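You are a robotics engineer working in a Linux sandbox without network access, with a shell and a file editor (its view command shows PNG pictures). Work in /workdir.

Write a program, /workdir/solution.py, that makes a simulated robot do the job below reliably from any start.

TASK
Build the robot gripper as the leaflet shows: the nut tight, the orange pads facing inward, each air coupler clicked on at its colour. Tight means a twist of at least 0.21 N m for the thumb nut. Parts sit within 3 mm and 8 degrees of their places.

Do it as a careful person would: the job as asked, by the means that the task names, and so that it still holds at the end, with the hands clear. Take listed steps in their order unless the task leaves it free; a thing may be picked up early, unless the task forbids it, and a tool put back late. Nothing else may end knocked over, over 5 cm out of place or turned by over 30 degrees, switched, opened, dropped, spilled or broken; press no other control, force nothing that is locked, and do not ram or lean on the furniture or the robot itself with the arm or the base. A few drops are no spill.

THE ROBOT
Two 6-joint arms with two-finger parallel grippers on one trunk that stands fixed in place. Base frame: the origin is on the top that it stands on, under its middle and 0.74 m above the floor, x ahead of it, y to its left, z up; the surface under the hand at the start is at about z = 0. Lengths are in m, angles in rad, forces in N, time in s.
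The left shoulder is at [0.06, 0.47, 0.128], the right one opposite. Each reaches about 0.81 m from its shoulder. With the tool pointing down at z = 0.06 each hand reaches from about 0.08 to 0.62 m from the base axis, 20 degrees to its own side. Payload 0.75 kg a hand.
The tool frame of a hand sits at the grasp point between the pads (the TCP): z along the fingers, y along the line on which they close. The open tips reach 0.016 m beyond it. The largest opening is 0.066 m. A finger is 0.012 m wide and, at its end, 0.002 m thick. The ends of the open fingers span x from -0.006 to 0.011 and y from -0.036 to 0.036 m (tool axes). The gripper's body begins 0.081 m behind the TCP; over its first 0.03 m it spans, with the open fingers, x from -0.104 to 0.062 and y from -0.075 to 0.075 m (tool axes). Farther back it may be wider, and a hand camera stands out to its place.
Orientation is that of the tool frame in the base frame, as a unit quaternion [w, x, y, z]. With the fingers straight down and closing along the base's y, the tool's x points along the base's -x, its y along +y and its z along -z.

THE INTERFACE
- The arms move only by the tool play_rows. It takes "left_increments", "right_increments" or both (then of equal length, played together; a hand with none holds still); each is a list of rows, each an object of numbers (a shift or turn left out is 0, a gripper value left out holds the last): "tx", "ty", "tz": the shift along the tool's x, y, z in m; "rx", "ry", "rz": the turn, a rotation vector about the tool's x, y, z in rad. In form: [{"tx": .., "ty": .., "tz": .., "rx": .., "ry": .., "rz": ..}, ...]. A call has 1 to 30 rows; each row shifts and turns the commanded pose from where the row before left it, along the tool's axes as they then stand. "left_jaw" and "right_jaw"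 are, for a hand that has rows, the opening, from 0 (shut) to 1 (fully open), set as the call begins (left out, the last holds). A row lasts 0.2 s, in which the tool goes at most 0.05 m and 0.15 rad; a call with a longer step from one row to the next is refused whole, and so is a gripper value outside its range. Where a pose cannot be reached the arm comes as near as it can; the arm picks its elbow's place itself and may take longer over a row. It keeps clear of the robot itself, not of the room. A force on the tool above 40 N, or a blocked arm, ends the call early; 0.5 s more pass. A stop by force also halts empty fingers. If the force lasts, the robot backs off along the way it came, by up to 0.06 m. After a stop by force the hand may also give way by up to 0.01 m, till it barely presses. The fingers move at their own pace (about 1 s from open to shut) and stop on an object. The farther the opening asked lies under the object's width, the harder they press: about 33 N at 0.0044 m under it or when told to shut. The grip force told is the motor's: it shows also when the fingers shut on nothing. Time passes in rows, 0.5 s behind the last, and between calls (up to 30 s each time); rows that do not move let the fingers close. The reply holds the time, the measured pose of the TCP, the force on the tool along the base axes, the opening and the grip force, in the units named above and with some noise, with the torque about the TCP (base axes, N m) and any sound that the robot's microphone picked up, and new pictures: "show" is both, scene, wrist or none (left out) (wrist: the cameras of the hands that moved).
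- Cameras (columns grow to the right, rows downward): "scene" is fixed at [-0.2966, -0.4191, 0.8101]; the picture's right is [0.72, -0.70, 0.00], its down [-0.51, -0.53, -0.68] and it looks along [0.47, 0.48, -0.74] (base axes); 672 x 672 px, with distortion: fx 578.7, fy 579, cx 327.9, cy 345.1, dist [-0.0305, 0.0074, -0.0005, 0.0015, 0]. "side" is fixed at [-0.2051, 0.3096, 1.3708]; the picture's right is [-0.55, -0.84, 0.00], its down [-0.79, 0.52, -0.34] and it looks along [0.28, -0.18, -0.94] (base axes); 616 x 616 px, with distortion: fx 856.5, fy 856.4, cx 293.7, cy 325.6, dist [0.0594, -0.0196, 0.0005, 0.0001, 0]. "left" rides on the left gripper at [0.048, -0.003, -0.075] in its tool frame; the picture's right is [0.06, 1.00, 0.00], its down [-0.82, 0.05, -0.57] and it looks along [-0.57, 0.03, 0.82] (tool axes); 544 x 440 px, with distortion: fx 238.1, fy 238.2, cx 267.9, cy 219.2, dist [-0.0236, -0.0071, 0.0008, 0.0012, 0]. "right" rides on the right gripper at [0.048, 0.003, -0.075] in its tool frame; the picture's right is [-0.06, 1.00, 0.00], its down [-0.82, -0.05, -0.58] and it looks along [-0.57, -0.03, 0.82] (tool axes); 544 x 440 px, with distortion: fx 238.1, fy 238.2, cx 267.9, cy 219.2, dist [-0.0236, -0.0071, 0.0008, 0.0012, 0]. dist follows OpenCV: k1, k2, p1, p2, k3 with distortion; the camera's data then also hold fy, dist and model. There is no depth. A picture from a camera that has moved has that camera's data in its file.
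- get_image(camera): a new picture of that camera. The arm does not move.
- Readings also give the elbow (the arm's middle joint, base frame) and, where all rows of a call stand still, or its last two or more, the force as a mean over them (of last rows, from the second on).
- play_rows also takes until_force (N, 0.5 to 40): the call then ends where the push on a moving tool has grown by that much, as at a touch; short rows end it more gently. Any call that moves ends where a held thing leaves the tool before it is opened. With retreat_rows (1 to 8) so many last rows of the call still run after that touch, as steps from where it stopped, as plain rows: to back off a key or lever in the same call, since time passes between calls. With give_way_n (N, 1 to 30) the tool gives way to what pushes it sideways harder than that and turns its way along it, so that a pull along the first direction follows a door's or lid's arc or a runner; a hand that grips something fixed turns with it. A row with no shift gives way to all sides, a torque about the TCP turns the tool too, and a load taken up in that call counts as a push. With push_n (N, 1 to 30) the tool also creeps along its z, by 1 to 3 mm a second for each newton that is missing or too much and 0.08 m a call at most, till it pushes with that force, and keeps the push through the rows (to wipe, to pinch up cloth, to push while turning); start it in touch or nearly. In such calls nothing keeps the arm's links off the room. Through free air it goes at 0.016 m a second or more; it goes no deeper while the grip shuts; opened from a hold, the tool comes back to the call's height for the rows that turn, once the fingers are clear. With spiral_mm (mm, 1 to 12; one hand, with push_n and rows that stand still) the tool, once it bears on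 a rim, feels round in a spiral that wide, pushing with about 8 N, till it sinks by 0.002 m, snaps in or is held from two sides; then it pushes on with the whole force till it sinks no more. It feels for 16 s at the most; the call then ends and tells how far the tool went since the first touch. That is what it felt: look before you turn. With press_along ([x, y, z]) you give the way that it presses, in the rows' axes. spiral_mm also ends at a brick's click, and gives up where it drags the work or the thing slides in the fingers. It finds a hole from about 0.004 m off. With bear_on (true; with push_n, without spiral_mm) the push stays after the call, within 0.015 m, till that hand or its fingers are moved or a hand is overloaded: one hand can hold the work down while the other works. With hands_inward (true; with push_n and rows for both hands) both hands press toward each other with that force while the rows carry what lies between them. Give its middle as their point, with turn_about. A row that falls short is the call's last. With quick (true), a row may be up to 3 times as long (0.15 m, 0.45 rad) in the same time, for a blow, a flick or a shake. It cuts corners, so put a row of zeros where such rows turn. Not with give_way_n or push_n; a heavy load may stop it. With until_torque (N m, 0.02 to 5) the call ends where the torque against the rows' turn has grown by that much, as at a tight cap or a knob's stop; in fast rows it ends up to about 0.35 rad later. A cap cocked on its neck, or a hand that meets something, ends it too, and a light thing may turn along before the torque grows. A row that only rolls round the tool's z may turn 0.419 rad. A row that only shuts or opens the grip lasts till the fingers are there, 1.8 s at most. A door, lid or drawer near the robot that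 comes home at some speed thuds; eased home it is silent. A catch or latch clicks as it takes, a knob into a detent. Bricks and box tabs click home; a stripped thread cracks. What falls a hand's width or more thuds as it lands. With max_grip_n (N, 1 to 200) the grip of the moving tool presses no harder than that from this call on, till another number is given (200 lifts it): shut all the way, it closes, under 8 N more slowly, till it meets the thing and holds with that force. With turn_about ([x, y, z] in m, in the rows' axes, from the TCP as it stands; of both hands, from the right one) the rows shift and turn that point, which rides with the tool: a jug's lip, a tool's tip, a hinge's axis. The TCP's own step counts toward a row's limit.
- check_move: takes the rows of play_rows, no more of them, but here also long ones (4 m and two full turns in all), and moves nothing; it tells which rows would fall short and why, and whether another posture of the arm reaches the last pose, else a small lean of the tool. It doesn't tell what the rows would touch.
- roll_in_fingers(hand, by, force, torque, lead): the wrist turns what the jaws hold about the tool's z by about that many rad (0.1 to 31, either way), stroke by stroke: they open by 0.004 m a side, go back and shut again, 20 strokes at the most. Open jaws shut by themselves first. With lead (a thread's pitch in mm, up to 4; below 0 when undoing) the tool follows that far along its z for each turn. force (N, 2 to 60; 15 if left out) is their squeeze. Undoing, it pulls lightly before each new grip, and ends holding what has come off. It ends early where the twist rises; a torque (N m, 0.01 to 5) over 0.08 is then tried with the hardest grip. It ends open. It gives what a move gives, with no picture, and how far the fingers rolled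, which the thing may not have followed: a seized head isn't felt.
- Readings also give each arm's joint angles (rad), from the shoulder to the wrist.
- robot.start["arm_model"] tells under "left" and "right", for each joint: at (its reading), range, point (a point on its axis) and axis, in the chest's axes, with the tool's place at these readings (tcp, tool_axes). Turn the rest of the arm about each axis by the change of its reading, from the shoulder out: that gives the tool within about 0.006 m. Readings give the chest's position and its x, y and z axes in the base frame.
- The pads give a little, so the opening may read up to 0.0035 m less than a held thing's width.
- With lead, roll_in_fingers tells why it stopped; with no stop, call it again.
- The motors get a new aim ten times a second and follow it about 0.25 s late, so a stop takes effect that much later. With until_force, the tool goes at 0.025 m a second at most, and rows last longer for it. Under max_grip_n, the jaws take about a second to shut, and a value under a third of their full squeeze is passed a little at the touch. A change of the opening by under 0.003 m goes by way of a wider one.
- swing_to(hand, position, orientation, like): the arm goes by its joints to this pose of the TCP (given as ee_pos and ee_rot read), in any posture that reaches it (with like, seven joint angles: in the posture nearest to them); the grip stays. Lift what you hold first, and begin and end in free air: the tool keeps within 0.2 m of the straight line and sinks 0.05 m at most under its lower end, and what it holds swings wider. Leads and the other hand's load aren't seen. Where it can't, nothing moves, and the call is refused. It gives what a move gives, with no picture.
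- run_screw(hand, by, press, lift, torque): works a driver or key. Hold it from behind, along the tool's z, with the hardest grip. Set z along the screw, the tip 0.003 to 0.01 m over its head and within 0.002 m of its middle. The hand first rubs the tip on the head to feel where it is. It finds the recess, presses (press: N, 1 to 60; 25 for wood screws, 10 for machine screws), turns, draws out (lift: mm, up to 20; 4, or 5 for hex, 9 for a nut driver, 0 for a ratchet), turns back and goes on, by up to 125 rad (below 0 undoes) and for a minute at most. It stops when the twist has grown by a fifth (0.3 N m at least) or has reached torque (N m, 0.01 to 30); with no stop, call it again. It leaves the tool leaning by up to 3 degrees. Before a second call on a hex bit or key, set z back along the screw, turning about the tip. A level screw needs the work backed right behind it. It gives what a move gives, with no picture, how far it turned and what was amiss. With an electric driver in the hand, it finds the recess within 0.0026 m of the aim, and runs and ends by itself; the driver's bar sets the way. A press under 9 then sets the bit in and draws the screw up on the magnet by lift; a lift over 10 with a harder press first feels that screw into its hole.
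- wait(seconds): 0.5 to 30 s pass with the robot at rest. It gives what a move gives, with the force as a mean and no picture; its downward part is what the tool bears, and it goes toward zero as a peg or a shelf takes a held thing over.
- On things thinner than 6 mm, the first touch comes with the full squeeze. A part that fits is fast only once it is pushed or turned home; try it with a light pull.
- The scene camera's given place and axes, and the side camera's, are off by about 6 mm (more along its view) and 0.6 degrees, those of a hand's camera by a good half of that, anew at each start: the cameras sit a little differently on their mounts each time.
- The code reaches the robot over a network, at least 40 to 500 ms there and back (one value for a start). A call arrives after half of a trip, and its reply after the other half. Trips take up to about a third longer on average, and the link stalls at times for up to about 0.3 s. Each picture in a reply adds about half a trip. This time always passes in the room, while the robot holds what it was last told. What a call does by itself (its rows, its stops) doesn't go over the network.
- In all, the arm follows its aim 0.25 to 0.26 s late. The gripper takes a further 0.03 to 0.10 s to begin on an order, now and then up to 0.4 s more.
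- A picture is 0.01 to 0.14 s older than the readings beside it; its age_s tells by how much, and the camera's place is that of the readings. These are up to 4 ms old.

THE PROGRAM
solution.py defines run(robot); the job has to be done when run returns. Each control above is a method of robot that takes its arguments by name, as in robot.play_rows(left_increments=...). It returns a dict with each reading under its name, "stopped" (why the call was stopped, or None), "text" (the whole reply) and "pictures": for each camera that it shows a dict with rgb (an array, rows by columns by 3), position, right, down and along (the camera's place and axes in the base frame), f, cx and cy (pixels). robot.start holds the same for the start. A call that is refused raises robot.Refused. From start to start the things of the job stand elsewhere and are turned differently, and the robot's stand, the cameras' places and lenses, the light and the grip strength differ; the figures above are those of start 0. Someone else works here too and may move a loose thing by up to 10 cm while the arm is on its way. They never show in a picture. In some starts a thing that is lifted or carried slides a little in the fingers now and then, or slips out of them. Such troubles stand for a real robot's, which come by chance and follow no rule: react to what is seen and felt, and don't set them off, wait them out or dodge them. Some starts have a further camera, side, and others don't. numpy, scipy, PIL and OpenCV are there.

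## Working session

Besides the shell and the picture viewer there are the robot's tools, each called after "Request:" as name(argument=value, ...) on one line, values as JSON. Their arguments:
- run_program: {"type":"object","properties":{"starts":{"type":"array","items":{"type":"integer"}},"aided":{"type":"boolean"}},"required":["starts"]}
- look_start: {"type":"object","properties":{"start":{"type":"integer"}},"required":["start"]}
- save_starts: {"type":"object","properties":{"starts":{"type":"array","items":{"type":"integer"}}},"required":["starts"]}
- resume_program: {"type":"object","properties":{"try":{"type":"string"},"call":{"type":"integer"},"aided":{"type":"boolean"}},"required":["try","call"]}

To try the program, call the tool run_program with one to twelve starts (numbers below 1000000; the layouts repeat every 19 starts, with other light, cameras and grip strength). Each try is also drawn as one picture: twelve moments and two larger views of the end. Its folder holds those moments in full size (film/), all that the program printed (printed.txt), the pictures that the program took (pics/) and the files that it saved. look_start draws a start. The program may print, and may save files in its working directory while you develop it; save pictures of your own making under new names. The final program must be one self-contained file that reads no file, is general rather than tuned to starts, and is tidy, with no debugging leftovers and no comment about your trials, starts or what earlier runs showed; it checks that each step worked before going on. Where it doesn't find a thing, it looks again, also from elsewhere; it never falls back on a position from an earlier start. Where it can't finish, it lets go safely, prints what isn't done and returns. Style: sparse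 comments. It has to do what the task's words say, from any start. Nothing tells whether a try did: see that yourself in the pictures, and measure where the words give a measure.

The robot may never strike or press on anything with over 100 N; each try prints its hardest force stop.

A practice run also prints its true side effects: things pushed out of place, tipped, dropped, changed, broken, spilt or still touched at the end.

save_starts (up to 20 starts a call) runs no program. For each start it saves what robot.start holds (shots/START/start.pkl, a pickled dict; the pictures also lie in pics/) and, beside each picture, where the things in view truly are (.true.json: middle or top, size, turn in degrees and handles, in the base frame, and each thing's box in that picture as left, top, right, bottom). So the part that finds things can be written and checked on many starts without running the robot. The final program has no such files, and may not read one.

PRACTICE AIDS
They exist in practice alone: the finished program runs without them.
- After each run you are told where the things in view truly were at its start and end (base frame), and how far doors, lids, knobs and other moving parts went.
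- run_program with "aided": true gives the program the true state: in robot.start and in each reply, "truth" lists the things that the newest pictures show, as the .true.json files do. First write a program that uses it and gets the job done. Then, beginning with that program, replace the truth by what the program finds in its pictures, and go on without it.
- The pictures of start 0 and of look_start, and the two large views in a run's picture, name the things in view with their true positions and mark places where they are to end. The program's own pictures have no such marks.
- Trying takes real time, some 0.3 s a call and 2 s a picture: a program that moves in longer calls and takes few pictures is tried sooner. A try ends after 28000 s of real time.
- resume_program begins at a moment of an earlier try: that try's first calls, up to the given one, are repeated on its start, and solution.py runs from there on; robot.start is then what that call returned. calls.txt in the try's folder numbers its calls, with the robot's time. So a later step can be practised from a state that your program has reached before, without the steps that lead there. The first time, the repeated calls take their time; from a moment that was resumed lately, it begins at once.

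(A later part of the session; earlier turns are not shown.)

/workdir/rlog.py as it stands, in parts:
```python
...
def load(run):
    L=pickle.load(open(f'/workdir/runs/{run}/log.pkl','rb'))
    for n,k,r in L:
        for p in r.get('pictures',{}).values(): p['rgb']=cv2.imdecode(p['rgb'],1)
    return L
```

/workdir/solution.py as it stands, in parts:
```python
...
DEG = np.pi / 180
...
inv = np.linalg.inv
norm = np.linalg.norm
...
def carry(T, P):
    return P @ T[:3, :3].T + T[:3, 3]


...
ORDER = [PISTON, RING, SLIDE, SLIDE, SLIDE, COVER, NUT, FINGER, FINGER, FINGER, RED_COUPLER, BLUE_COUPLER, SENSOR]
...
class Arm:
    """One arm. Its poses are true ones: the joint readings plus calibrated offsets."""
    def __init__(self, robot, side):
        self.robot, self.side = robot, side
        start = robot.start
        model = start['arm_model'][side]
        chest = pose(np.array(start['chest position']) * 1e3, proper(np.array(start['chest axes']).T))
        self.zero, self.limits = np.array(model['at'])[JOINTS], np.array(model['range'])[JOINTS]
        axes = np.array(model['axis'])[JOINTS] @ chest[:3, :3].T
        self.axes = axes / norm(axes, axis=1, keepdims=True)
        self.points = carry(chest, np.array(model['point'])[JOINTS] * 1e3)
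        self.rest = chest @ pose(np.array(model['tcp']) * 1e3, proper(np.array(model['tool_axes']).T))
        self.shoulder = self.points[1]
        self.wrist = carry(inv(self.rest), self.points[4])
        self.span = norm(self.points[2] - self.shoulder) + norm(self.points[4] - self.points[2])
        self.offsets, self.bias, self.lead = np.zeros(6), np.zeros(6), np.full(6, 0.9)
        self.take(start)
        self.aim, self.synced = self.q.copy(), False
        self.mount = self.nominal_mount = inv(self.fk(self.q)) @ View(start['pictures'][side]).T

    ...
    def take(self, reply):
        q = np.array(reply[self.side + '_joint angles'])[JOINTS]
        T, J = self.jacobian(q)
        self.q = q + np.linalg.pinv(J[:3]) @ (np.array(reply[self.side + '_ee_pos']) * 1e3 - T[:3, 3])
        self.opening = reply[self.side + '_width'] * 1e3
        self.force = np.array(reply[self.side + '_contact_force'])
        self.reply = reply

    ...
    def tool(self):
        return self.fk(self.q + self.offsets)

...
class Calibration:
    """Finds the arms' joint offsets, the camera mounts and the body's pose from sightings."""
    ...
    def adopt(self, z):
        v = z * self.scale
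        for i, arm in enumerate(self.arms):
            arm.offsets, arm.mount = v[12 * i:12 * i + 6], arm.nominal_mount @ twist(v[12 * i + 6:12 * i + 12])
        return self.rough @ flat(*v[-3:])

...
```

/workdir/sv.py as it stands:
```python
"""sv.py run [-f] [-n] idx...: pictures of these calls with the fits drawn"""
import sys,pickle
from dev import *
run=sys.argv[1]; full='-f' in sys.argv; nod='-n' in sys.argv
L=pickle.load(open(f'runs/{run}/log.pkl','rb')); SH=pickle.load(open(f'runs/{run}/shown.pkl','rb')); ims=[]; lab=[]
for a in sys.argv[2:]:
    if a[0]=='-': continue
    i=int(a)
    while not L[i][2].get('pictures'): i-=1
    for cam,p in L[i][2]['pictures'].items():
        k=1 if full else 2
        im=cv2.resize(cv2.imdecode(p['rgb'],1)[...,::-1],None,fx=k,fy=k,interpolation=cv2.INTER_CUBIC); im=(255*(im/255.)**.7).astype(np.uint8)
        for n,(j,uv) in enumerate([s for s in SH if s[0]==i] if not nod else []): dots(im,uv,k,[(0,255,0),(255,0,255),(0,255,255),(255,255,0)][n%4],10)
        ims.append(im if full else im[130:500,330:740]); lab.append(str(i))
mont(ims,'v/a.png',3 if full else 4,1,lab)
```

```bash
cd /workdir; cat > rp.py <<'E'
"""replay helpers"""
import pickle,re,sys
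exec(open('/workdir/solution.py').read())
KINDS={k.name:k for k in ORDER}
class Run:
    def __init__(s,run):
        s.name=run; s.L=pickle.load(open(f'/workdir/runs/{run}/log.pkl','rb')); s.notes=open(f'/workdir/runs/{run}/notes.txt').read().split('\n')
        S=s.reply(0)
        class R: start=S
        s.robot=R; s.arms=[Arm(R,h) for h in ('left','right')]; s.arm=dict(zip(('left','right'),s.arms))
        cal=[n for n in s.notes if ' CAL ' in n]
        if cal: s.z=np.array(eval(cal[0].split(' CAL ')[1])); Calibration(s.arms,np.eye(4)).adopt(s.z)
    def reply(s,i):
        r=dict(s.L[i][2]); r['pictures']={k:dict(p,rgb=cv2.imdecode(p['rgb'],1)) for k,p in r.get('pictures',{}).items()}; return r
    def side(s,i):
        n,k,r=s.L[i]; return k.get('hand') or ('left' if 'left_increments' in k else 'right' if 'right_increments' in k else None)
    def at(s,i,pics=True):
        a=s.arm[s.side(i)]; a.take(s.reply(i) if pics else s.L[i][2]); return a
    def view(s,i):
        a=s.at(i); return a,a.view(a.reply['pictures'][a.side])
def near_truth(r,p,name=None):
    C=[t for t in r.get('truth') or [] if (t['name']==name if name else t['name'] in KINDS)]
    return min(C,key=lambda t:norm(np.array(t['centre'])*1e3-p)) if C else None
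E
cat > sl1.py <<'E'
from rp import *
for run in sys.argv[1:]:
    R=Run(run); held=None; last=None; print('==',run)
    for i,(n,k,r) in enumerate(R.L):
        h=R.side(i)
        if h is None or 'refused' in r: continue
        a=R.at(i,False); jaw=k.get(h+'_jaw')
        if r.get('truth') and held is None: last=r
        if jaw==0 and a.opening>5:
            t=near_truth(last,a.tool[:3,3]); held=dict(T=a.tool,c=np.array(t['centre'])*1e3,name=t['name'],w=a.opening,out=[],i=i)
        elif held and (jaw or n=='roll_in_fingers'):
            o=np.array(held['out'])
            if len(o) and (np.abs(o[:,1]).max()>3.5 or np.abs(o[:,2]).max()>1.8 or np.abs(o[:,3]).max()>1):
                print(held['i'],held['name'],' '.join('%d:%.0f,%.0f%s'%(j,dt,dz,'' if abs(dw)<1 else ',w%.0f'%dw) for j,dt,dz,dw in o))
            held=None
        elif held and r.get('truth'):
            D=a.tool@inv(held['T']); c=carry(D,held['c']); t=near_truth(r,c,held['name'])
            if t: held['out'].append((i,t['tilt']-np.arccos(min(1,D[2,2]))/DEG,t['centre'][2]*1e3-c[2],a.opening-held['w']))
E
python3 sl1.py $(ls runs | grep ^010)
```

```text
== 010_start0
69 piston 70:-0,0 71:-1,0 72:-0,0 73:-0,0 74:-0,0 75:-0,1 76:-0,0 77:0,0 78:0,1 79:-1,1 80:-0,0 81:-7,0 82:-12,1 83:-13,0 84:-13,0 85:-13,1 86:-13,0 87:-15,1 88:-15,1
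127 jaw slide 128:-0,-0 129:-0,-0 130:-0,0 131:-0,-0 132:-0,-0 133:-0,0 134:-0,1 135:-0,-0 136:0,-0 137:-0,0 138:0,0 139:0,-0 140:0,-0 141:0,-0 142:-0,-0 143:-0,0 144:-0,0 145:-5,0 146:-5,-0 147:-4,-0 148:-4,-0 149:-6,-0 150:-6,-0 151:-6,0 152:-6,0
200 jaw slide 201:-0,0 202:-0,-0 203:-0,-0 204:-0,-0 205:-0,1 206:1,1 207:0,0 208:0,1 209:0,1 210:0,1 211:0,1 212:0,1 213:0,1 214:-0,2 215:-0,2 216:-0,1 217:-0,1 218:-0,1 219:0,1 220:0,1 221:1,1 222:1,2 223:1,2 224:-0,2 225:-0,2 226:1,2 227:-0,2 228:0,3
240 jaw slide 241:-0,0 242:-0,-0 243:0,-1 244:0,-1 245:0,1 246:1,1 247:0,1 248:-0,0 249:0,1 250:1,1 251:-0,1 252:0,2 253:-0,1 254:-0,1 255:-0,1 256:-0,1 257:0,1 258:0,1 259:3,2 260:3,2 261:4,3 262:4,2 263:3,1 264:3,2 265:3,3 266:3,3
278 jaw slide 279:-0,0 280:0,-0 281:-1,-1 282:-1,-1 283:-0,1 284:-0,1 285:-0,1 286:-0,1 287:-0,1 288:-0,1 289:-0,1 290:-0,1 291:-0,1 292:-0,1 293:-0,1 294:-0,1 295:-0,1 296:0,1 297:-0,1 298:0,1 299:-0,0 300:-0,1 301:-0,1 302:0,2 303:0,2 304:1,1 305:0,1 306:0,1 307:0,2 308:0,2 309:0,3
== 010_start1
70 piston 71:-0,-1 72:-0,-1 73:1,1 74:1,1 75:-0,2 76:-0,1 77:-1,2 78:-1,2 79:-0,2 80:0,2 81:1,1 82:1,2 83:1,1 84:1,2 85:-1,2 86:-0,2
133 jaw slide 134:-0,-0 135:-0,-0 136:0,0 137:0,0 138:0,1 139:-0,1 140:-0,1 141:-0,1 142:-0,1 143:-0,1 144:-0,1 145:-0,1 146:-0,0 147:-0,1 148:0,1 149:0,1 150:0,1 151:0,1 152:-0,1 153:-0,1 154:-0,1 155:-0,1 156:-0,1 157:-0,1 158:-0,1 159:-0,0 160:-0,1 161:0,1 162:0,1 163:0,1 164:0,0 165:0,1 166:0,1 167:0,1 168:0,1 169:1,2 170:2,1 171:2,1 172:2,2 173:2,1 174:2,1 175:2,2 176:2,2 177:2,2 178:2,2 179:2,2 180:2,2 181:2,2 182:2,1 183:2,2 184:2,2 185:3,2 186:3,2 187:3,2 188:3,2 189:3,2 190:3,2 191:3,2 192:3,1 193:3,2 194:3,2 195:3,2 196:3,2 197:3,2 198:3,2 199:3,2 200:3,2 201:3,2 202:3,2 203:5,3 204:5,3 205:5,2 206:5,3 207:5,2 208:5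,2 209:4,1 210:4,2
223 jaw slide 224:-0,0 225:-0,-0 226:0,-0 227:0,1 228:0,1 229:0,1 230:0,1 231:0,1 232:0,1 233:0,1 234:0,1 235:0,1 236:-1,0 237:-2,0 238:-2,-0 239:-2,0 240:-2,0 241:-2,-0 242:-2,-0 243:-2,-0 244:-2,-1 245:-2,0 246:-2,0 247:-2,-0 248:-2,-0 249:-2,-1 250:-2,0 251:-2,0 252:1,1 253:0,1 254:1,0 255:0,1 256:0,0 257:0,1 258:0,1 259:1,0 260:1,1 261:3,2 262:3,1 263:3,1 264:4,2 265:4,1 266:3,1 267:4,0 268:4,1
281 jaw slide 282:-0,-1 283:-0,-1 284:1,0 285:1,1 286:0,0 287:-0,1 288:-0,0 289:1,1 290:2,1 291:1,1 292:1,1 293:1,1 294:2,1 295:2,1 296:2,2 297:2,2 298:2,1 299:3,2 300:3,1 301:2,2 302:2,2 303:2,1 304:2,1 305:2,1 306:2,1 307:2,1 308:2,2 309:4,2 310:4,2 311:4,3 312:4,3 313:4,2 314:5,2 315:5,2 316:7,2 317:7,2 318:7,2 319:6,3 320:6,2 321:6,3 322:6,3 323:6,2
332 jaw slide 333:-0,-0 334:-0,-1 335:0,1 336:0,1 337:-0,1 338:-0,1 339:-0,1 340:-0,1 341:-0,1 342:-0,1 343:-0,1 344:-0,1 345:-0,1 346:-0,0 347:-0,1 348:-0,1 349:-0,1 350:-0,0 351:0,0 352:0,1 353:0,1 354:0,1 355:0,1 356:0,1 357:0,1 358:0,1 359:0,1 360:3,1 361:3,1 362:3,1 363:3,1 364:3,1 365:3,1 366:3,1 367:3,1 368:3,2 369:3,1 370:3,1 371:3,1 372:3,1 373:3,1 374:3,1 375:3,1 376:4,2 377:3,2 378:11,2 379:11,2 380:11,3 381:11,2 382:11,3 383:11,3 384:11,3 385:10,3 386:10,3 387:21,4 388:21,4 389:21,4 390:21,5 391:21,4 392:21,4 393:21,5 394:21,5 395:22,4 396:22,4 397:23,5 398:23,5
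409 jaw slide 410:-0,-0 411:-0,0 412:-0,0 413:-0,1 414:0,1 415:0,1 416:0,1 417:-0,1 418:0,2 419:0,2 420:0,1 421:0,1 422:0,1 423:0,1 424:0,1 425:-0,1 426:7,3 427:11,4 428:11,4 429:11,4
440 round cover 441:-0,1 442:-1,1 443:-1,1 444:-1,1 445:-1,2 446:-1,1 447:-0,1 448:0,1 449:-1,1 450:8,2 451:10,1 452:10,1 453:7,2 454:7,2 455:10,2 456:10,2
468 thumb nut 469:-0,-0 470:-0,-100,w-22
482 thumb nut 483:-0,-0 484:93,-93,w-26
497 gripper finger 498:-0,1 499:-0,0 500:1,0 501:1,1 502:1,0 503:1,1 504:0,1 505:0,1 506:0,1 507:0,0 508:0,1 509:0,1 510:0,0 511:1,1 512:1,1 513:1,1 514:1,1 515:1,0 516:1,1 517:1,1 518:1,1 519:-3,2 520:-3,2 521:-2,2 522:-1,2 523:-2,3 524:-2,3 525:-1,3 526:-1,3
665 jaw sensor 666:1,0 667:1,0 668:-1,-0 669:-1,-0 670:0,1 671:-0,0 672:-0,0 673:-0,1 674:0,0 675:2,-0 676:2,1 677:6,1 678:6,1 679:7,1 680:6,1 681:6,2 682:5,2 683:3,3 684:2,3
== 010_start10
71 piston 72:-0,0 73:-0,-1 74:-0,2 75:-0,2 76:0,2 77:0,2 78:-0,2 79:-0,1 80:-0,1 81:-0,2 82:-0,2 83:1,1 84:1,2 85:-0,1 86:-2,1 87:-2,1 88:-2,1 89:-2,1
104 bronze ring 105:-0,-1 106:-0,-0 107:0,-1 108:0,-1 109:0,-0 110:-0,-1 111:-0,-0 112:0,-0 113:0,-1 114:0,-1 115:-0,-0 116:0,-1 117:-1,-1 118:-0,-0 119:0,-0 120:0,-0 121:0,-0 122:0,-1 123:-0,-1 124:0,-0 125:-0,-0 126:0,-0 127:1,-1 128:-0,-1 129:0,0 130:0,-0 131:0,-1 132:-0,-1 133:-0,-0 134:0,-0 135:1,-0 136:-0,-0 137:0,-0 138:-0,-0 139:-0,-1 140:1,-1 141:0,-0 142:0,-1 143:-0,-1 144:0,-1 145:-0,-1 146:-0,-1 147:0,-0 148:-0,-0 149:-0,-0 150:-0,-0 151:-0,-1 152:0,-1 153:0,-1 154:0,-1 155:-5,-0 156:-4,-0
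227 jaw slide 228:1,0 229:0,0 230:0,-0 231:0,-0 232:-2,-2 233:-4,-1 234:-3,-1 235:-3,-1 236:-3,-2 237:-3,-1 238:-2,-1 239:-2,-2 240:-3,-1 241:-2,-2 242:-3,-2 243:-3,-2
255 jaw slide 256:-0,-0 257:-0,0 258:-0,2 259:1,2 260:1,2 261:1,1 262:1,1 263:0,2 264:0,2 265:0,2 266:0,2 267:-3,2 268:-3,2 269:-3,1 270:-3,1 271:-6,2 272:-6,1 273:-6,1 274:-6,1
288 jaw slide 289:-0,-1 290:-0,1 291:-0,1 292:1,2 293:1,2 294:1,1 295:1,2 296:1,1 297:1,1 298:0,1 299:0,1
373 thumb nut 374:1,0 375:1,-0 376:1,-0 377:-5,-18,w-27 378:-5,-18,w-27 379:-5,-18,w-27
393 gripper finger 394:1,0 395:0,1 396:0,1 397:-1,1 398:0,2 399:0,1 400:0,1 401:1,1 402:1,2 403:1,1 404:-0,1 405:-0,2 406:1,1 407:1,1 408:1,1 409:1,1 410:-0,1 411:-0,1
480 red air coupler 481:2,-1 482:2,-1 483:0,-3 484:0,-2 485:0,-3 486:0,-2 487:0,-2 488:0,-2 489:0,-2 490:0,-2 491:1,-2 492:-0,-2 493:-0,-2
505 blue air coupler 506:-0,-0 507:-0,-0 508:-0,-2 509:-0,-2 510:-0,-1 511:-0,-2 512:1,-2 513:-0,-2 514:0,-2 515:-1,-1 516:-1,-1 517:-1,-1
== 010_start11
70 piston 71:-0,-0 72:-0,0 73:-0,-2 74:-0,-2 75:-0,-1 76:-0,-2 77:-1,-2 78:-0,-2 79:-0,-2 80:-0,-1 81:-0,-2 82:-0,-2 83:-0,-1 84:-0,-2 85:-0,-1 86:-0,-1 87:-0,-1
99 bronze ring 100:-0,0 101:-0,-0 102:0,-1 103:-1,-0 104:0,-0 105:0,-1 106:-1,0 107:-1,-0 108:-1,-0 109:-1,-0 110:-0,-0 111:-0,-0 112:-0,-0 113:-1,-0 114:-1,-0 115:-0,-1 116:-0,-1 117:-0,-0 118:-0,-0 119:-0,-1 120:-0,-0 121:-0,-1 122:0,-1 123:-4,0 124:-4,0
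212 jaw slide 213:0,-0 214:0,-1 215:-0,-2 216:-0,-1 217:-0,-1 218:-0,-2 219:-0,-1 220:-0,-1 221:-0,-1 222:-0,-1 223:-0,-1 224:-0,-1 225:-0,-1 226:-0,-1 227:0,-1 228:-0,-1 229:-0,-1 230:0,-1 231:0,-1 232:-6,-2 233:-6,-1 234:-6,-1 235:-6,-1
346 gripper finger 347:-0,0 348:1,-2 349:1,-1 350:1,-2 351:1,-2 352:-0,-2 353:1,-1 354:1,-1 355:1,-2 356:1,-2 357:1,-2 358:1,-2
475 jaw sensor 476:1,0 477:0,-0 478:0,-0 479:0,-1 480:0,-0 481:-0,-0 482:0,-1 483:0,-1 484:0,-2 485:-0,-2 486:1,-1 487:1,-1 488:-0,-1 489:-0,-1
== 010_start12
135 jaw slide 136:-0,0 137:-0,-0 138:0,1 139:0,1 140:-1,1 141:-1,1 142:0,1 143:0,1 144:0,1 145:0,1 146:0,1 147:0,1 148:0,1 149:0,1 150:0,1 151:0,1 152:-1,1 153:-1,1 154:-2,1 155:-2,0 156:-2,1 157:-2,1 158:-4,1 159:-5,1 160:-4,1 161:-4,1
419 jaw sensor 420:-0,1 421:0,-1 422:0,-1 423:0,-1 424:-0,-1 425:-0,-0 426:0,-0 427:-0,-1 428:0,-1 429:-0,-0 430:0,0 431:0,0 432:-6,-0 433:-6,-0 434:-8,-1 435:-8,-1
== 010_start15
614 jaw sensor 615:1,0 616:1,0 617:1,-0 618:1,-0 619:1,0 620:0,-1 621:0,-0 622:-0,-0 623:-0,-0 624:0,0 625:0,0 626:0,0 627:0,-0 628:0,-0 629:-6,1 630:-6,1 631:-6,1 632:-6,1 633:-6,0 634:-6,0 635:-6,1 636:-7,1 637:-6,0 638:-6,1 639:-6,1 640:-6,1 641:-6,0 642:-6,1 643:-6,0 644:-7,1 645:-7,1 646:-9,1 647:-8,1 648:-9,1 649:-9,0 650:-9,0 651:-9,1 652:-9,1 653:-9,1 654:-9,1 655:-9,1
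== 010_start2
105 bronze ring 106:-0,-1 107:-0,-0 108:0,0 109:0,0 110:0,1 111:-1,1 112:-0,0 113:-1,1 114:-1,0 115:-1,1 116:0,1 117:0,1 118:-0,1 119:-1,1 120:-0,0 121:0,0 122:-0,-0 123:-1,1 124:-0,1 125:-2,1 126:-2,1 127:-2,0 128:-2,1 129:-2,0 130:-2,0 131:-2,0 132:-2,1 133:-2,1 134:-2,1 135:-2,1 136:-2,1 137:-2,1 138:-2,1 139:-2,0 140:-2,1 141:-2,1 142:-2,1 143:-3,1 144:-3,1 145:-3,1 146:-3,0 147:-3,0 148:-3,-1 149:-4,-1 150:-4,-1
300 jaw slide 301:-0,0 302:-0,0 303:-0,1 304:-0,1 305:-0,2 306:-0,1 307:0,1 308:-0,2 309:-0,1 310:-0,1 311:-0,1 312:-0,1 313:-0,1 314:-0,1 315:-0,2 316:-0,2 317:-0,2 318:-0,2 319:0,2 320:0,1 321:-0,1 322:-0,2 323:-0,2 324:-0,2 325:-0,2 326:-0,1 327:-0,1 328:-0,1 329:-0,1 330:-0,1 331:-0,1 332:-0,1 333:-0,2 334:-0,2 335:-0,2 336:2,2 337:2,2 338:1,2 339:1,1 340:3,2 341:3,2 342:2,2 343:2,2 344:4,2 345:4,2 346:3,2 347:3,2
358 round cover 359:-0,-0 360:0,3 361:-1,2 362:-1,3 363:-0,3 364:1,3 365:0,3 366:0,3 367:0,3 368:-0,3 369:0,3 370:3,4 371:4,4 372:4,5 373:0,5 374:0,5 375:2,5 376:2,5
393 thumb nut 394:-0,-1 395:-0,-0 396:-0,2 397:-0,3 398:-1,3 399:-1,3 400:2,2 401:2,3
== 010_start4
170 jaw slide 171:-0,0 172:-0,-1 173:0,-2 174:0,-2 175:-0,-2 176:-0,-1 177:-0,-1 178:-0,-2 179:-1,-2 180:-0,-1 181:-0,-1 182:0,-1 183:-0,-2 184:-0,-2
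196 jaw slide 197:-0,-0 198:-0,-1 199:3,-1 200:3,-1 201:-7,-1 202:-7,-2 203:-7,-2 204:-7,-1 205:-7,-2 206:-7,-2 207:-8,-2 208:-8,-2
219 round cover 220:-0,-0 221:-1,-1 222:-1,-1 223:-1,-2 224:-1,-1 225:-1,-1 226:-1,-1 227:-1,-1 228:-0,-2 229:-1,-1 230:-0,-2 231:-0,-1
289 gripper finger 290:-0,0 291:-0,-1 292:-0,-1 293:-0,-1 294:-0,-1 295:2,-3 296:2,-3 297:1,-2
349 gripper finger 350:1,0 351:-0,-3 352:-0,-2 353:-0,-1 354:-0,-2 355:0,-2 356:1,-2 357:0,-1 358:0,-1 359:0,-2 360:1,-2 361:1,-2 362:0,-2 363:0,-2 364:0,-2 365:-0,-2 366:-1,-2
378 gripper finger 379:1,-0 380:-1,0 381:-1,-66,w-19
439 jaw sensor 440:-0,-0 441:-0,-0 442:0,-2 443:0,-2 444:0,-1 445:-0,-2 446:-0,-2 447:0,-2 448:-0,-2 449:-0,-2 450:-0,-2 451:-0,-2 452:1,-2 453:0,-2 454:-0,-2 455:0,-1 456:0,-2 457:-0,-2 458:0,-1 459:0,-2 460:0,-2 461:2,-2 462:2,-2 463:-4,-2 464:-6,-2 465:-6,-2
== 010_start5
135 jaw slide 136:-0,-0 137:-0,0 138:0,2 139:-0,1 140:-0,2 141:0,1 142:0,2 143:0,1 144:0,1 145:0,1 146:-0,2 147:-2,2 148:-4,2 149:-3,1
161 jaw slide 162:-0,0 163:-0,-2 164:0,-2 165:0,-2 166:-0,-2 167:0,-2 168:0,-2 169:0,-2 170:0,-2 171:-0,-2 172:-0,-2 173:-0,-2 174:-0,-2 175:-0,-2 176:-0,-2 177:-1,-2 178:-1,-2 179:-0,-2 180:-0,-2
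192 jaw slide 193:-0,-1 194:-0,-1 195:-0,-1 196:-0,-1 197:-0,-1 198:-1,-2 199:0,-1 200:0,-2 201:0,-2 202:-0,-2 203:-1,-2 204:-0,-2 205:-1,-2 206:-0,-2 207:-0,-2
321 gripper finger 322:-0,1 323:-0,1 324:1,1 325:1,1 326:-0,1 327:-0,1 328:1,2 329:-0,2 330:0,1 331:0,1 332:0,1 333:1,1 334:0,1 335:1,1 336:-0,1 337:-0,1
== 010_start6
102 bronze ring 103:-0,-21,w-31
207 jaw slide 208:2,-1 209:2,-2 210:-5,-1 211:-5,-1 212:-5,-1 213:-5,-1 214:-5,-0 215:-5,-1 216:-5,-0 217:-5,-0 218:-5,-0 219:-5,-0 220:-5,-0 221:-5,-0 222:-5,-0 223:-5,-0 224:-6,-0 225:-5,-1 226:-6,-1 227:-6,-0
270 thumb nut 271:-0,-0 272:-0,-1 273:-0,-2 274:-0,-2 275:-0,-1 276:-0,-2 277:-0,-1 278:-0,-1 279:-0,-1 280:-0,-1 281:-0,-2 282:-0,-2 283:-0,-1 284:-1,-1 285:-0,-1 286:-0,-2 287:-1,-2 288:-1,-2
340 gripper finger 341:-0,0 342:-0,-0 343:2,-2 344:2,-2 345:-0,-2 346:-0,-2 347:-0,-1 348:-0,-2 349:-0,-1 350:-0,-2 351:-2,-1 352:-1,-2 353:-1,-2
393 gripper finger 394:-0,1 395:7,-2 396:7,-2 397:-5,-3 398:-4,-2 399:-5,-3 400:-4,-2 401:-5,-3 402:-1,-3 403:-6,-2 404:-6,-2
== 010_start7
106 bronze ring 107:-0,-1 108:-0,-0 109:0,-0 110:0,-1 111:-0,-1 112:-0,-1 113:-0,-1 114:-0,-1 115:-2,-1 116:-1,-1 117:-2,-1 118:-2,-0 119:-2,-0 120:-1,-1 121:-1,-1 122:-2,-1 123:-2,-1 124:-1,-1 125:-1,-1 126:-2,-0 127:-2,-1 128:-1,-1 129:-1,-1 130:-2,-1 131:-2,-1 132:-1,-1 133:-1,-1 134:-1,-1 135:-2,-1 136:-2,-1 137:-1,-1 138:-1,-1 139:-1,-0 140:-1,-1 141:-1,-1 142:-1,-1 143:-4,-0 144:-4,-0
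165 bronze ring 166:-0,-0 167:1,-1 168:0,-0 169:0,-0 170:-0,-1 171:0,-0 172:0,0 173:0,-0 174:1,-1 175:0,-0 176:0,-0 177:-0,-1 178:0,-1 179:-0,-1 180:-0,-1 181:1,-1 182:-2,-1 183:-2,-0 184:-0,-1 185:-1,-1 186:-0,-2 187:-0,-2 188:-0,-2 189:-0,-2 190:-1,-2 191:-1,-2 192:-0,-1 193:-1,-2 194:-1,-1 195:-1,-2 196:-0,-2 197:0,-2 198:-0,-2 199:-0,-2 200:-0,-2 201:-0,-1 202:-0,-1 203:-0,-2 204:-1,-2 205:-1,-2 206:-0,-2 207:-0,-2 208:-0,-2 209:-0,-2 210:-0,-2 211:-0,-2 212:-4,-1 213:-4,-1
290 jaw slide 291:-0,0 292:0,-0 293:1,0 294:1,0 295:2,-0 296:2,-1 297:-4,-2 298:-4,-2 299:-4,-1 300:-2,1 301:-2,2
369 thumb nut 370:-0,-0 371:174,-95,w-3 372:180,-102,w-26
== 010_start8
148 jaw slide 149:-0,0 150:-0,0 151:0,0 152:0,0 153:-0,0 154:0,-1 155:-1,-0 156:-0,0 157:-0,-0 158:-0,-0 159:-0,0 160:-0,0 161:-0,-0 162:-0,-0 163:-0,0 164:0,0 165:-1,0 166:-6,-1 167:-7,-1
183 jaw slide 184:-0,-1 185:-0,-1 186:0,-0 187:0,-0 188:0,-1 189:0,-0 190:-0,-0 191:-0,-1 192:0,0 193:-0,-0 194:0,0 195:0,-1 196:1,-0 197:0,-0 198:1,-0 199:0,-0 200:1,-0 201:-0,-0 202:0,-0 203:-0,-0 204:-12,-1 205:-12,-1 206:-10,-1 207:-10,-1
277 thumb nut 278:-0,-0 279:-1,-0 280:0,0 281:-3,0 282:-4,0
295 thumb nut 296:-0,-1 297:-0,-1 298:0,0 299:-5,1 300:-5,1
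312 thumb nut 313:-0,-1 314:-0,-0 315:-0,-0 316:-4,0 317:-4,0
```

```bash
cd /workdir; n(){ awk -v a=$2 -v b=$3 '$1>=a && $1<=b' runs/010_start$1/notes.txt | grep -v "seen\|lined\|down" | cut -c1-175 | tr -s ' '; echo; }; n 4 190 201; n 6 203 211; n 6 388 397; n 1 462 470; n 6 96 103; python3 sv.py 010_start6 -n 101 103 205 208 211 391 394 396; cp v/a.png v/b.png;  python3 sv.py 010_start1 -f 465 469 483
```

```text
196 grip 11.10 [-0.58 -0.71 -0.42] [-0.3 0.1 -0.9]
197 held 0.62 [ 0.28 -0.16 -0.55] [-0. 0.62 0.1 ] loose 0.69 [ 0.64 -0.33 -2.37] [ 0.25 -8.32 0.54] true [-4.2 -2.9 -1.5] t0 11.10
200 held 0.75 [0.22 0.22 1.32] [ 0. -0.84 0.08] loose 0.87 [ 1.85 0.13 -2.52] [ -0.15 -10.87 0.23] true [ 5.4 3.1 -0.4] t4 11.10
200 SLID
200 body 0.88 [-0.46 -0.2 -0.01 -0. -0. 0. ] -0.59 T(r 35.7 a 60 foot 38 yaw 60 tilt 0) T(r 36.1 a 299 foot 38 yaw 300 tilt 0) T(r 36.7 a 178 foot 87 yaw 179 tilt 4) 
201 held 0.82 [-0.17 -0.25 1.43] [ 0.02 -0.25 -0.31] loose 0.83 [-0.31 -0.75 1.94] [ 0.42 0.07 -0.05] true [4.6 2.3 2.6] t4 11.10
201 body 0.86 [-0.08 -0.42 -0.43 -0. -0. -0. ] -1.03 T(r 35.7 a 60 foot 38 yaw 60 tilt 0) T(r 36.1 a 299 foot 38 yaw 300 tilt 0) T(r 37.6 a 178 foot 61 yaw 180 tilt 4) 

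207 grip 11.10 [0.22 1.03 0.35] [ 0. 0.4 -0.4]
208 held 0.56 [-0.24 -0.04 0.39] [ 0.01 -0.26 -0.01] loose 0.70 [ 1.34 0.23 -2.96] [ -0.16 -11.45 -0.7 ] true [-2.3 0.7 1.3] t2 11.10
208 SLID
211 held 0.87 [ 0.08 -0.19 0.74] [ 0.02 -0.04 -0.09] loose 0.87 [ 0.04 -0.19 0.88] [ 0.23 -0.03 -0.01] true [ 1.2 -1.4 3.2] t6 11.10
211 body 0.80 [ 0.09 -0.47 -0.35 -0. 0. 0. ] -0.13 T(r 35.8 a 60 foot 38 yaw 60 tilt 0) T(r 36.2 a 179 foot 38 yaw 180 tilt 0) T(r 35.5 a 303 foot 83 yaw 299 tilt 6) 

393 grip 19.40 [ 0.51 -0.47 0.43] [0.6 1.4 1. ]
394 held 0.68 [ 0.24 0.35 -0.25] [-0.16 0.16 0.01] loose 0.69 [ 0.52 0.26 -0.87] [-0.57 -0.04 -0.23] true [0.1 4.2 0.5] t0 19.40
396 held 0.48 [ 2.24 0.18 -1.05] [0.12 1. 0.09] loose 0.68 [1.56 0.09 1.65] [0.13 6.09 0.18] true [3.4 2.2 2.8] t7 19.40
396 SLID
396 body 0.82 [ 0.27 -0.29 -0.73 0. 0. -0. ] -0.26 T(r 41.1 a 300 foot 50 yaw 301 tilt 0) T(r 41.8 a 181 foot 50 yaw 181 tilt 0) T(r 37.6 a 62 foot 109 yaw 61 tilt 7)
397 held 0.68 [-0.02 -0.02 0.06] [ 0.03 -0.03 0.02] loose 0.68 [-0.07 0. 0.16] [0.14 0. 0.1 ] true [-0.2 2. 1.8] t1 19.40
397 body 0.84 [ 0.24 -0.26 0.46 0. 0. 0. ] 0.20 T(r 41.1 a 300 foot 50 yaw 301 tilt 0) T(r 41.8 a 181 foot 50 yaw 181 tilt 0) T(r 41.1 a 61 foot 77 yaw 61 tilt 1) B

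468 grip 26.50 [0.18 0.02 0.55] [-1.2 -0.2 -0.2]
469 held 0.49 [ 0.14 -0.32 -1.25] [-0.01 -0.31 0. ] loose 0.72 [ 2.87 -0.21 -5.04] [-0.38 -0.65 0. ] true [-0. -2. -1.5] t0 26.50
469 SLID
470 TROUBLE thumb nut it slipped out

102 grip 34.00 [-0.3 -0.01 -0.2 ] [-0.1 -1.4 1. ]
103 TROUBLE bronze ring it slipped out
```

View /workdir/v/b.png

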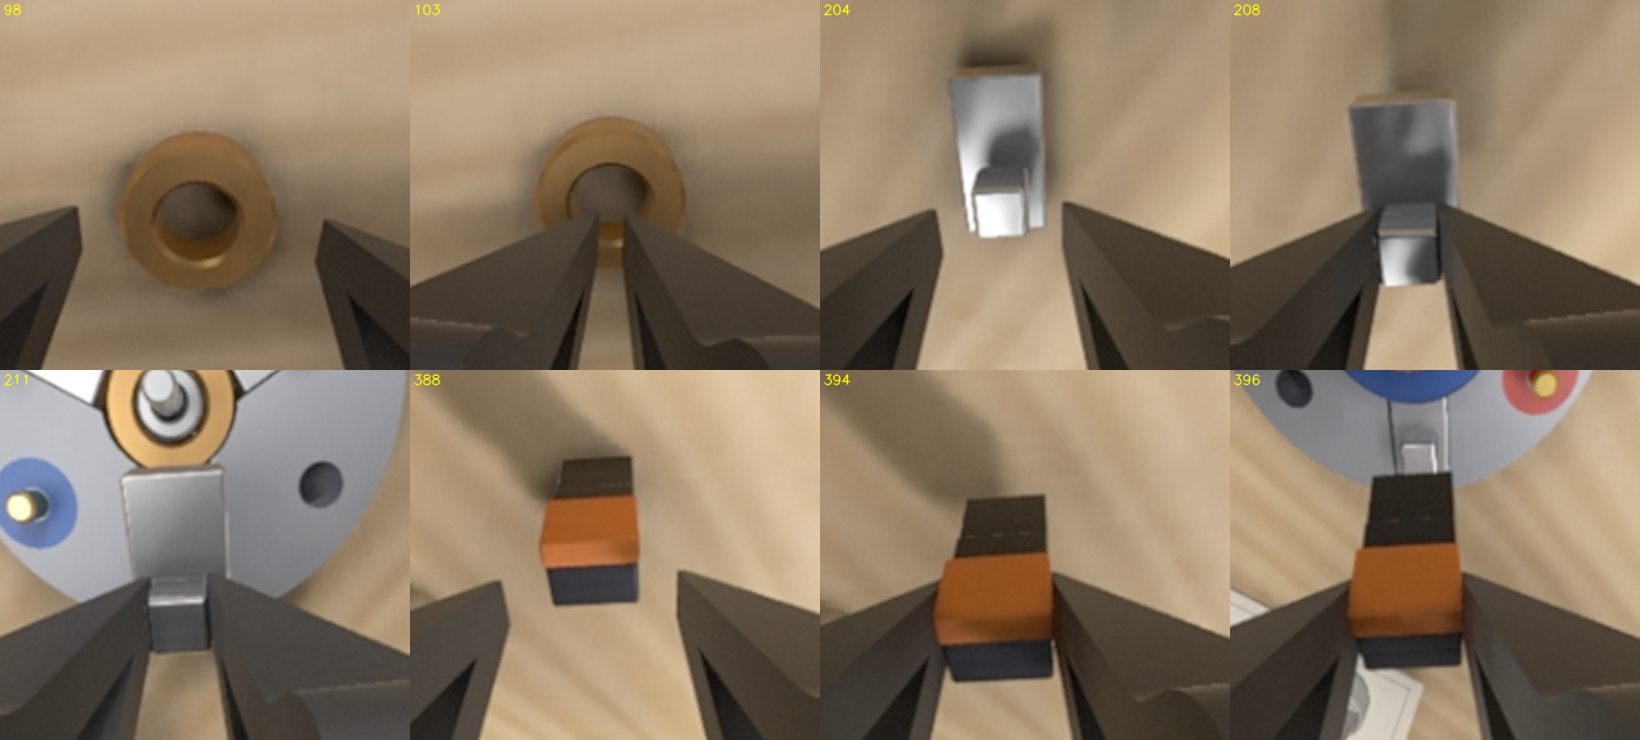

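```bash
cd /workdir; cat > sl2.py <<'E'
from rp import *
for run,lo,hi in (('1',468,471),('1',482,485),('4',378,382),('6',102,104),('7',369,373),('10',374,377)):
    R=Run('010_start'+run); print('==',run)
    for i in range(lo,hi+1):
        n,k,r=R.L[i]; a=R.at(i,False); t=near_truth(r,a.tool[:3,3],{'4':'gripper finger','6':'bronze ring'}.get(run,'thumb nut'))
        print(i,n[:5],r['time_s'],a.tool[:3,3].round(),'w%.1f'%a.opening,r[a.side+'_grip_force'],r['stopped'],r.get('heard'),t and (t['centre'],t['tilt']))
for s in (0,1,2,4,5,6,7,8,10,11,12,15):
    R=Run('010_start%d'%s); print(s,[(i,r.get('stopped'),r.get('heard')) for i,(n,k,r) in enumerate(R.L) if (r.get('stopped') or r.get('heard')) and r.get('heard')!='snap' and n!='roll_in_fingers' and 'spiral_mm' not in k],max(r.get('left_grip_force',0) for n,k,r in R.L))
E
python3 sl2.py | cut -c1-330
```

```text
== 1
468 play_ 872.6 [282. 376.  20.] w26.5 32.8 None None ([0.282, 0.378, 0.009], 0)
469 play_ 874.1 [281. 375.  39.] w26.5 33.2 None None ([0.282, 0.378, 0.027], 0)
470 swing 875.6 [281. 375. 121.] w4.5 0.2 None None ([0.286, 0.377, 0.009], 0)
471 play_ 876.9 [281. 375. 121.] w18.0 0.0 None None ([0.286, 0.377, 0.009], 0)
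== 1
482 play_ 892.7 [285. 373.  21.] w26.5 33.2 None None ([0.286, 0.375, 0.009], 0)
483 play_ 894.2 [284. 373.  41.] w26.5 33.3 None None ([0.285, 0.375, 0.029], 0)
484 swing 895.7 [284. 372. 119.] w0.5 0.0 None None ([0.283, 0.391, 0.014], 93)
485 play_ 896.8 [284. 372. 121.] w14.9 0.1 None None ([0.283, 0.39, 0.014], 90)
== 4
378 play_ 784.2 [ 274. -124.   54.] w19.2 31.2 None None ([0.269, -0.118, 0.026], 0)
379 play_ 785.6 [ 274. -125.   73.] w19.2 31.2 None None ([0.269, -0.119, 0.045], 1)
380 swing 787.2 [ 275. -126.  184.] w19.2 30.8 None None ([0.268, -0.119, 0.157], 0)
381 swing 789.6 [147. 106. 170.] w0.0 21.6 stopped (right hand): the held thing left the tool; the commanded pose is now the measured one thud ([0.198, 0.069, 0.076], 0)
382 play_ 790.6 [147. 105. 165.] w14.1 0.0 None None ([0.198, 0.069, 0.076], 0)
== 6
102 play_ 173.4 [135.  64.  24.] w34.0 32.7 None None ([0.132, 0.066, 0.007], 0)
103 play_ 175.2 [134.  63.  45.] w3.4 0.0 None None ([0.131, 0.065, 0.007], 0)
104 play_ 176.6 [135.  62.  46.] w17.0 0.0 None None ([0.131, 0.065, 0.007], 0)
== 7
369 play_ 647.2 [258. 104.  22.] w26.5 32.1 None None ([0.256, 0.106, 0.009], 0)
370 play_ 648.6 [258. 104.  42.] w26.5 31.8 None None ([0.255, 0.105, 0.028], 0)
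371 swing 650.1 [258. 103. 121.] w23.6 0.1 None None ([0.29, 0.083, 0.012], 174)
372 swing 651.2 [259. 102. 124.] w0.0 23.0 stopped (left hand): the held thing left the tool; the commanded pose is now the measured one None ([0.297, 0.079, 0.009], 180)
373 play_ 652.3 [259. 102. 124.] w13.9 0.1 None None ([0.297, 0.079, 0.009], 180)
== 10
374 play_ 690.9 [421. 215.  40.] w26.6 32.7 None None ([0.421, 0.217, 0.029], 1)
375 play_ 693.3 [420. 215.  70.] w26.6 33.0 None None ([0.421, 0.217, 0.058], 1)
376 swing 694.3 [419. 217.  66.] w26.6 33.3 None None ([0.419, 0.218, 0.054], 6)
377 play_ 696.4 [419. 216.  38.] w0.0 25.3 stopped in row 7 (left hand): the held thing left the tool; the commanded pose is now the measured one None ([0.419, 0.218, 0.009], 0)
0 [] 34.1
1 [] 33.8
2 [] 22.8
4 [(381, 'stopped (right hand): the held thing left the tool; the commanded pose is now the measured one', 'thud')] 32.0
5 [] 33.8
6 [] 33.8
7 [(372, 'stopped (left hand): the held thing left the tool; the commanded pose is now the measured one', None)] 32.7
8 [] 26.9
10 [(377, 'stopped in row 7 (left hand): the held thing left the tool; the commanded pose is now the measured one', None)] 33.6
11 [] 33.8
12 [] 26.8
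15 [] 33.7
```

```bash
cd /workdir; n(){ awk -v a=$2 -v b=$3 '$1>=a && $1<=b' runs/010_start$1/notes.txt | grep -v "lined\|down\|held\|moved" | sed 's/T(r.*T(r/T(r/' | cut -c1-150 | tr -s ' '; echo; }; n 0 200 223; n 0 336 348;  n 11 422 434; python3 sv.py 010_start0 -f 340 394 436 478 223 204
```

```text
200 grip 11.20 [-1.31 -0.81 -0.65] [-1.4 -1. -0.4]
204 SLID
204 body 0.75 [ 0.43 0.22 -0.21 -0. -0. -0. ] 0.16 T(r 37.2 a 180 foot 89 yaw 181 tilt 0) B[147. -2. 36.]
205 body 0.76 [-0.25 0.08 -0.21 -0. -0. -0. ] 0.00 T(r 36.4 a 181 foot 56 yaw 180 tilt 16) B[147. -2. 36.]
206 SLID
206 body 0.78 [ 0.3 -0.09 -0.04 -0. -0. -0. ] -0.02 T(r 37.0 a 182 foot 46 yaw 180 tilt 17) B[147. -2. 36.]
212 hover [-0.88 -0.1 16.01 5.56 0.36 0.26]
213 dip 0.88 [-0.55 -0. 12.88 5.85 -0.22 0.18] [-1.2 -6.6 10.4]
214 body 0.76 [-0.2 0.34 -0.16 -0. -0. 0. ] -0.22 T(r 36.4 a 181 foot 53 yaw 180 tilt 22) B[147. -2. 36.]
215 body 0.79 [ 0.11 -0.46 0.3 -0. -0. -0. ] 0.09 T(r 36.4 a 181 foot 49 yaw 180 tilt 22) B[147. -2. 36.]
218 hover [-0.71 -0.68 16.34 0.28 -0.17 0.48]
219 dip 0.02 [ 0.02 -0.3 12.02 0.7 -0.89 0.58] [-0.2 -7.4 9.9]
221 felt chest axes: [[1.0, 0.0, 0.0], [0.0, 1.0, 0.0], [0.0, 0.0, 1.0]] None
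221 spiral -0.82 [ 3.51 -7.58 11.18 0.32 -0.15 -0.67] [ 2.2 -10.8 11.8]
223 body 0.15 [ 0.77 -0.82 -2.11 -0. 0. -0.01] -2.10 T(r 34.7 a 193 foot 54 yaw 182 tilt 23) B[141. 1. 33.]
223 TROUBLE jaw slide the body is not where it was

340 seen 0.15 [ 3.9 0.09 0.06 -0. -0. -0. ]
340 TROUBLE thumb nut it is no longer there
345 PART thumb nut ('right', np.float64(0.2), array([ 0., 0., -1.])) 584.40
348 seen 0.16 [ 4.42 0.75 0.05 0. -0. 0. ]
348 TROUBLE thumb nut it is no longer there

424 seen 0.36 [-1.08 -0.83 0.03 0. -0. 0. ]
425 seen 0.24 [-2.41 -0.44 0.13 -0. -0. -0. ]
425 TROUBLE red air coupler it is no longer there
430 PART red air coupler ('right', np.float64(1.4), array([ 0., 0., -1.])) 981.50
433 seen 0.37 [ 0.03 -0.87 0.05 0. -0. 0. ]
434 seen 0.27 [-2.85 -0.97 0.29 -0. 0. 0. ]
434 TROUBLE red air coupler it is no longer there
```

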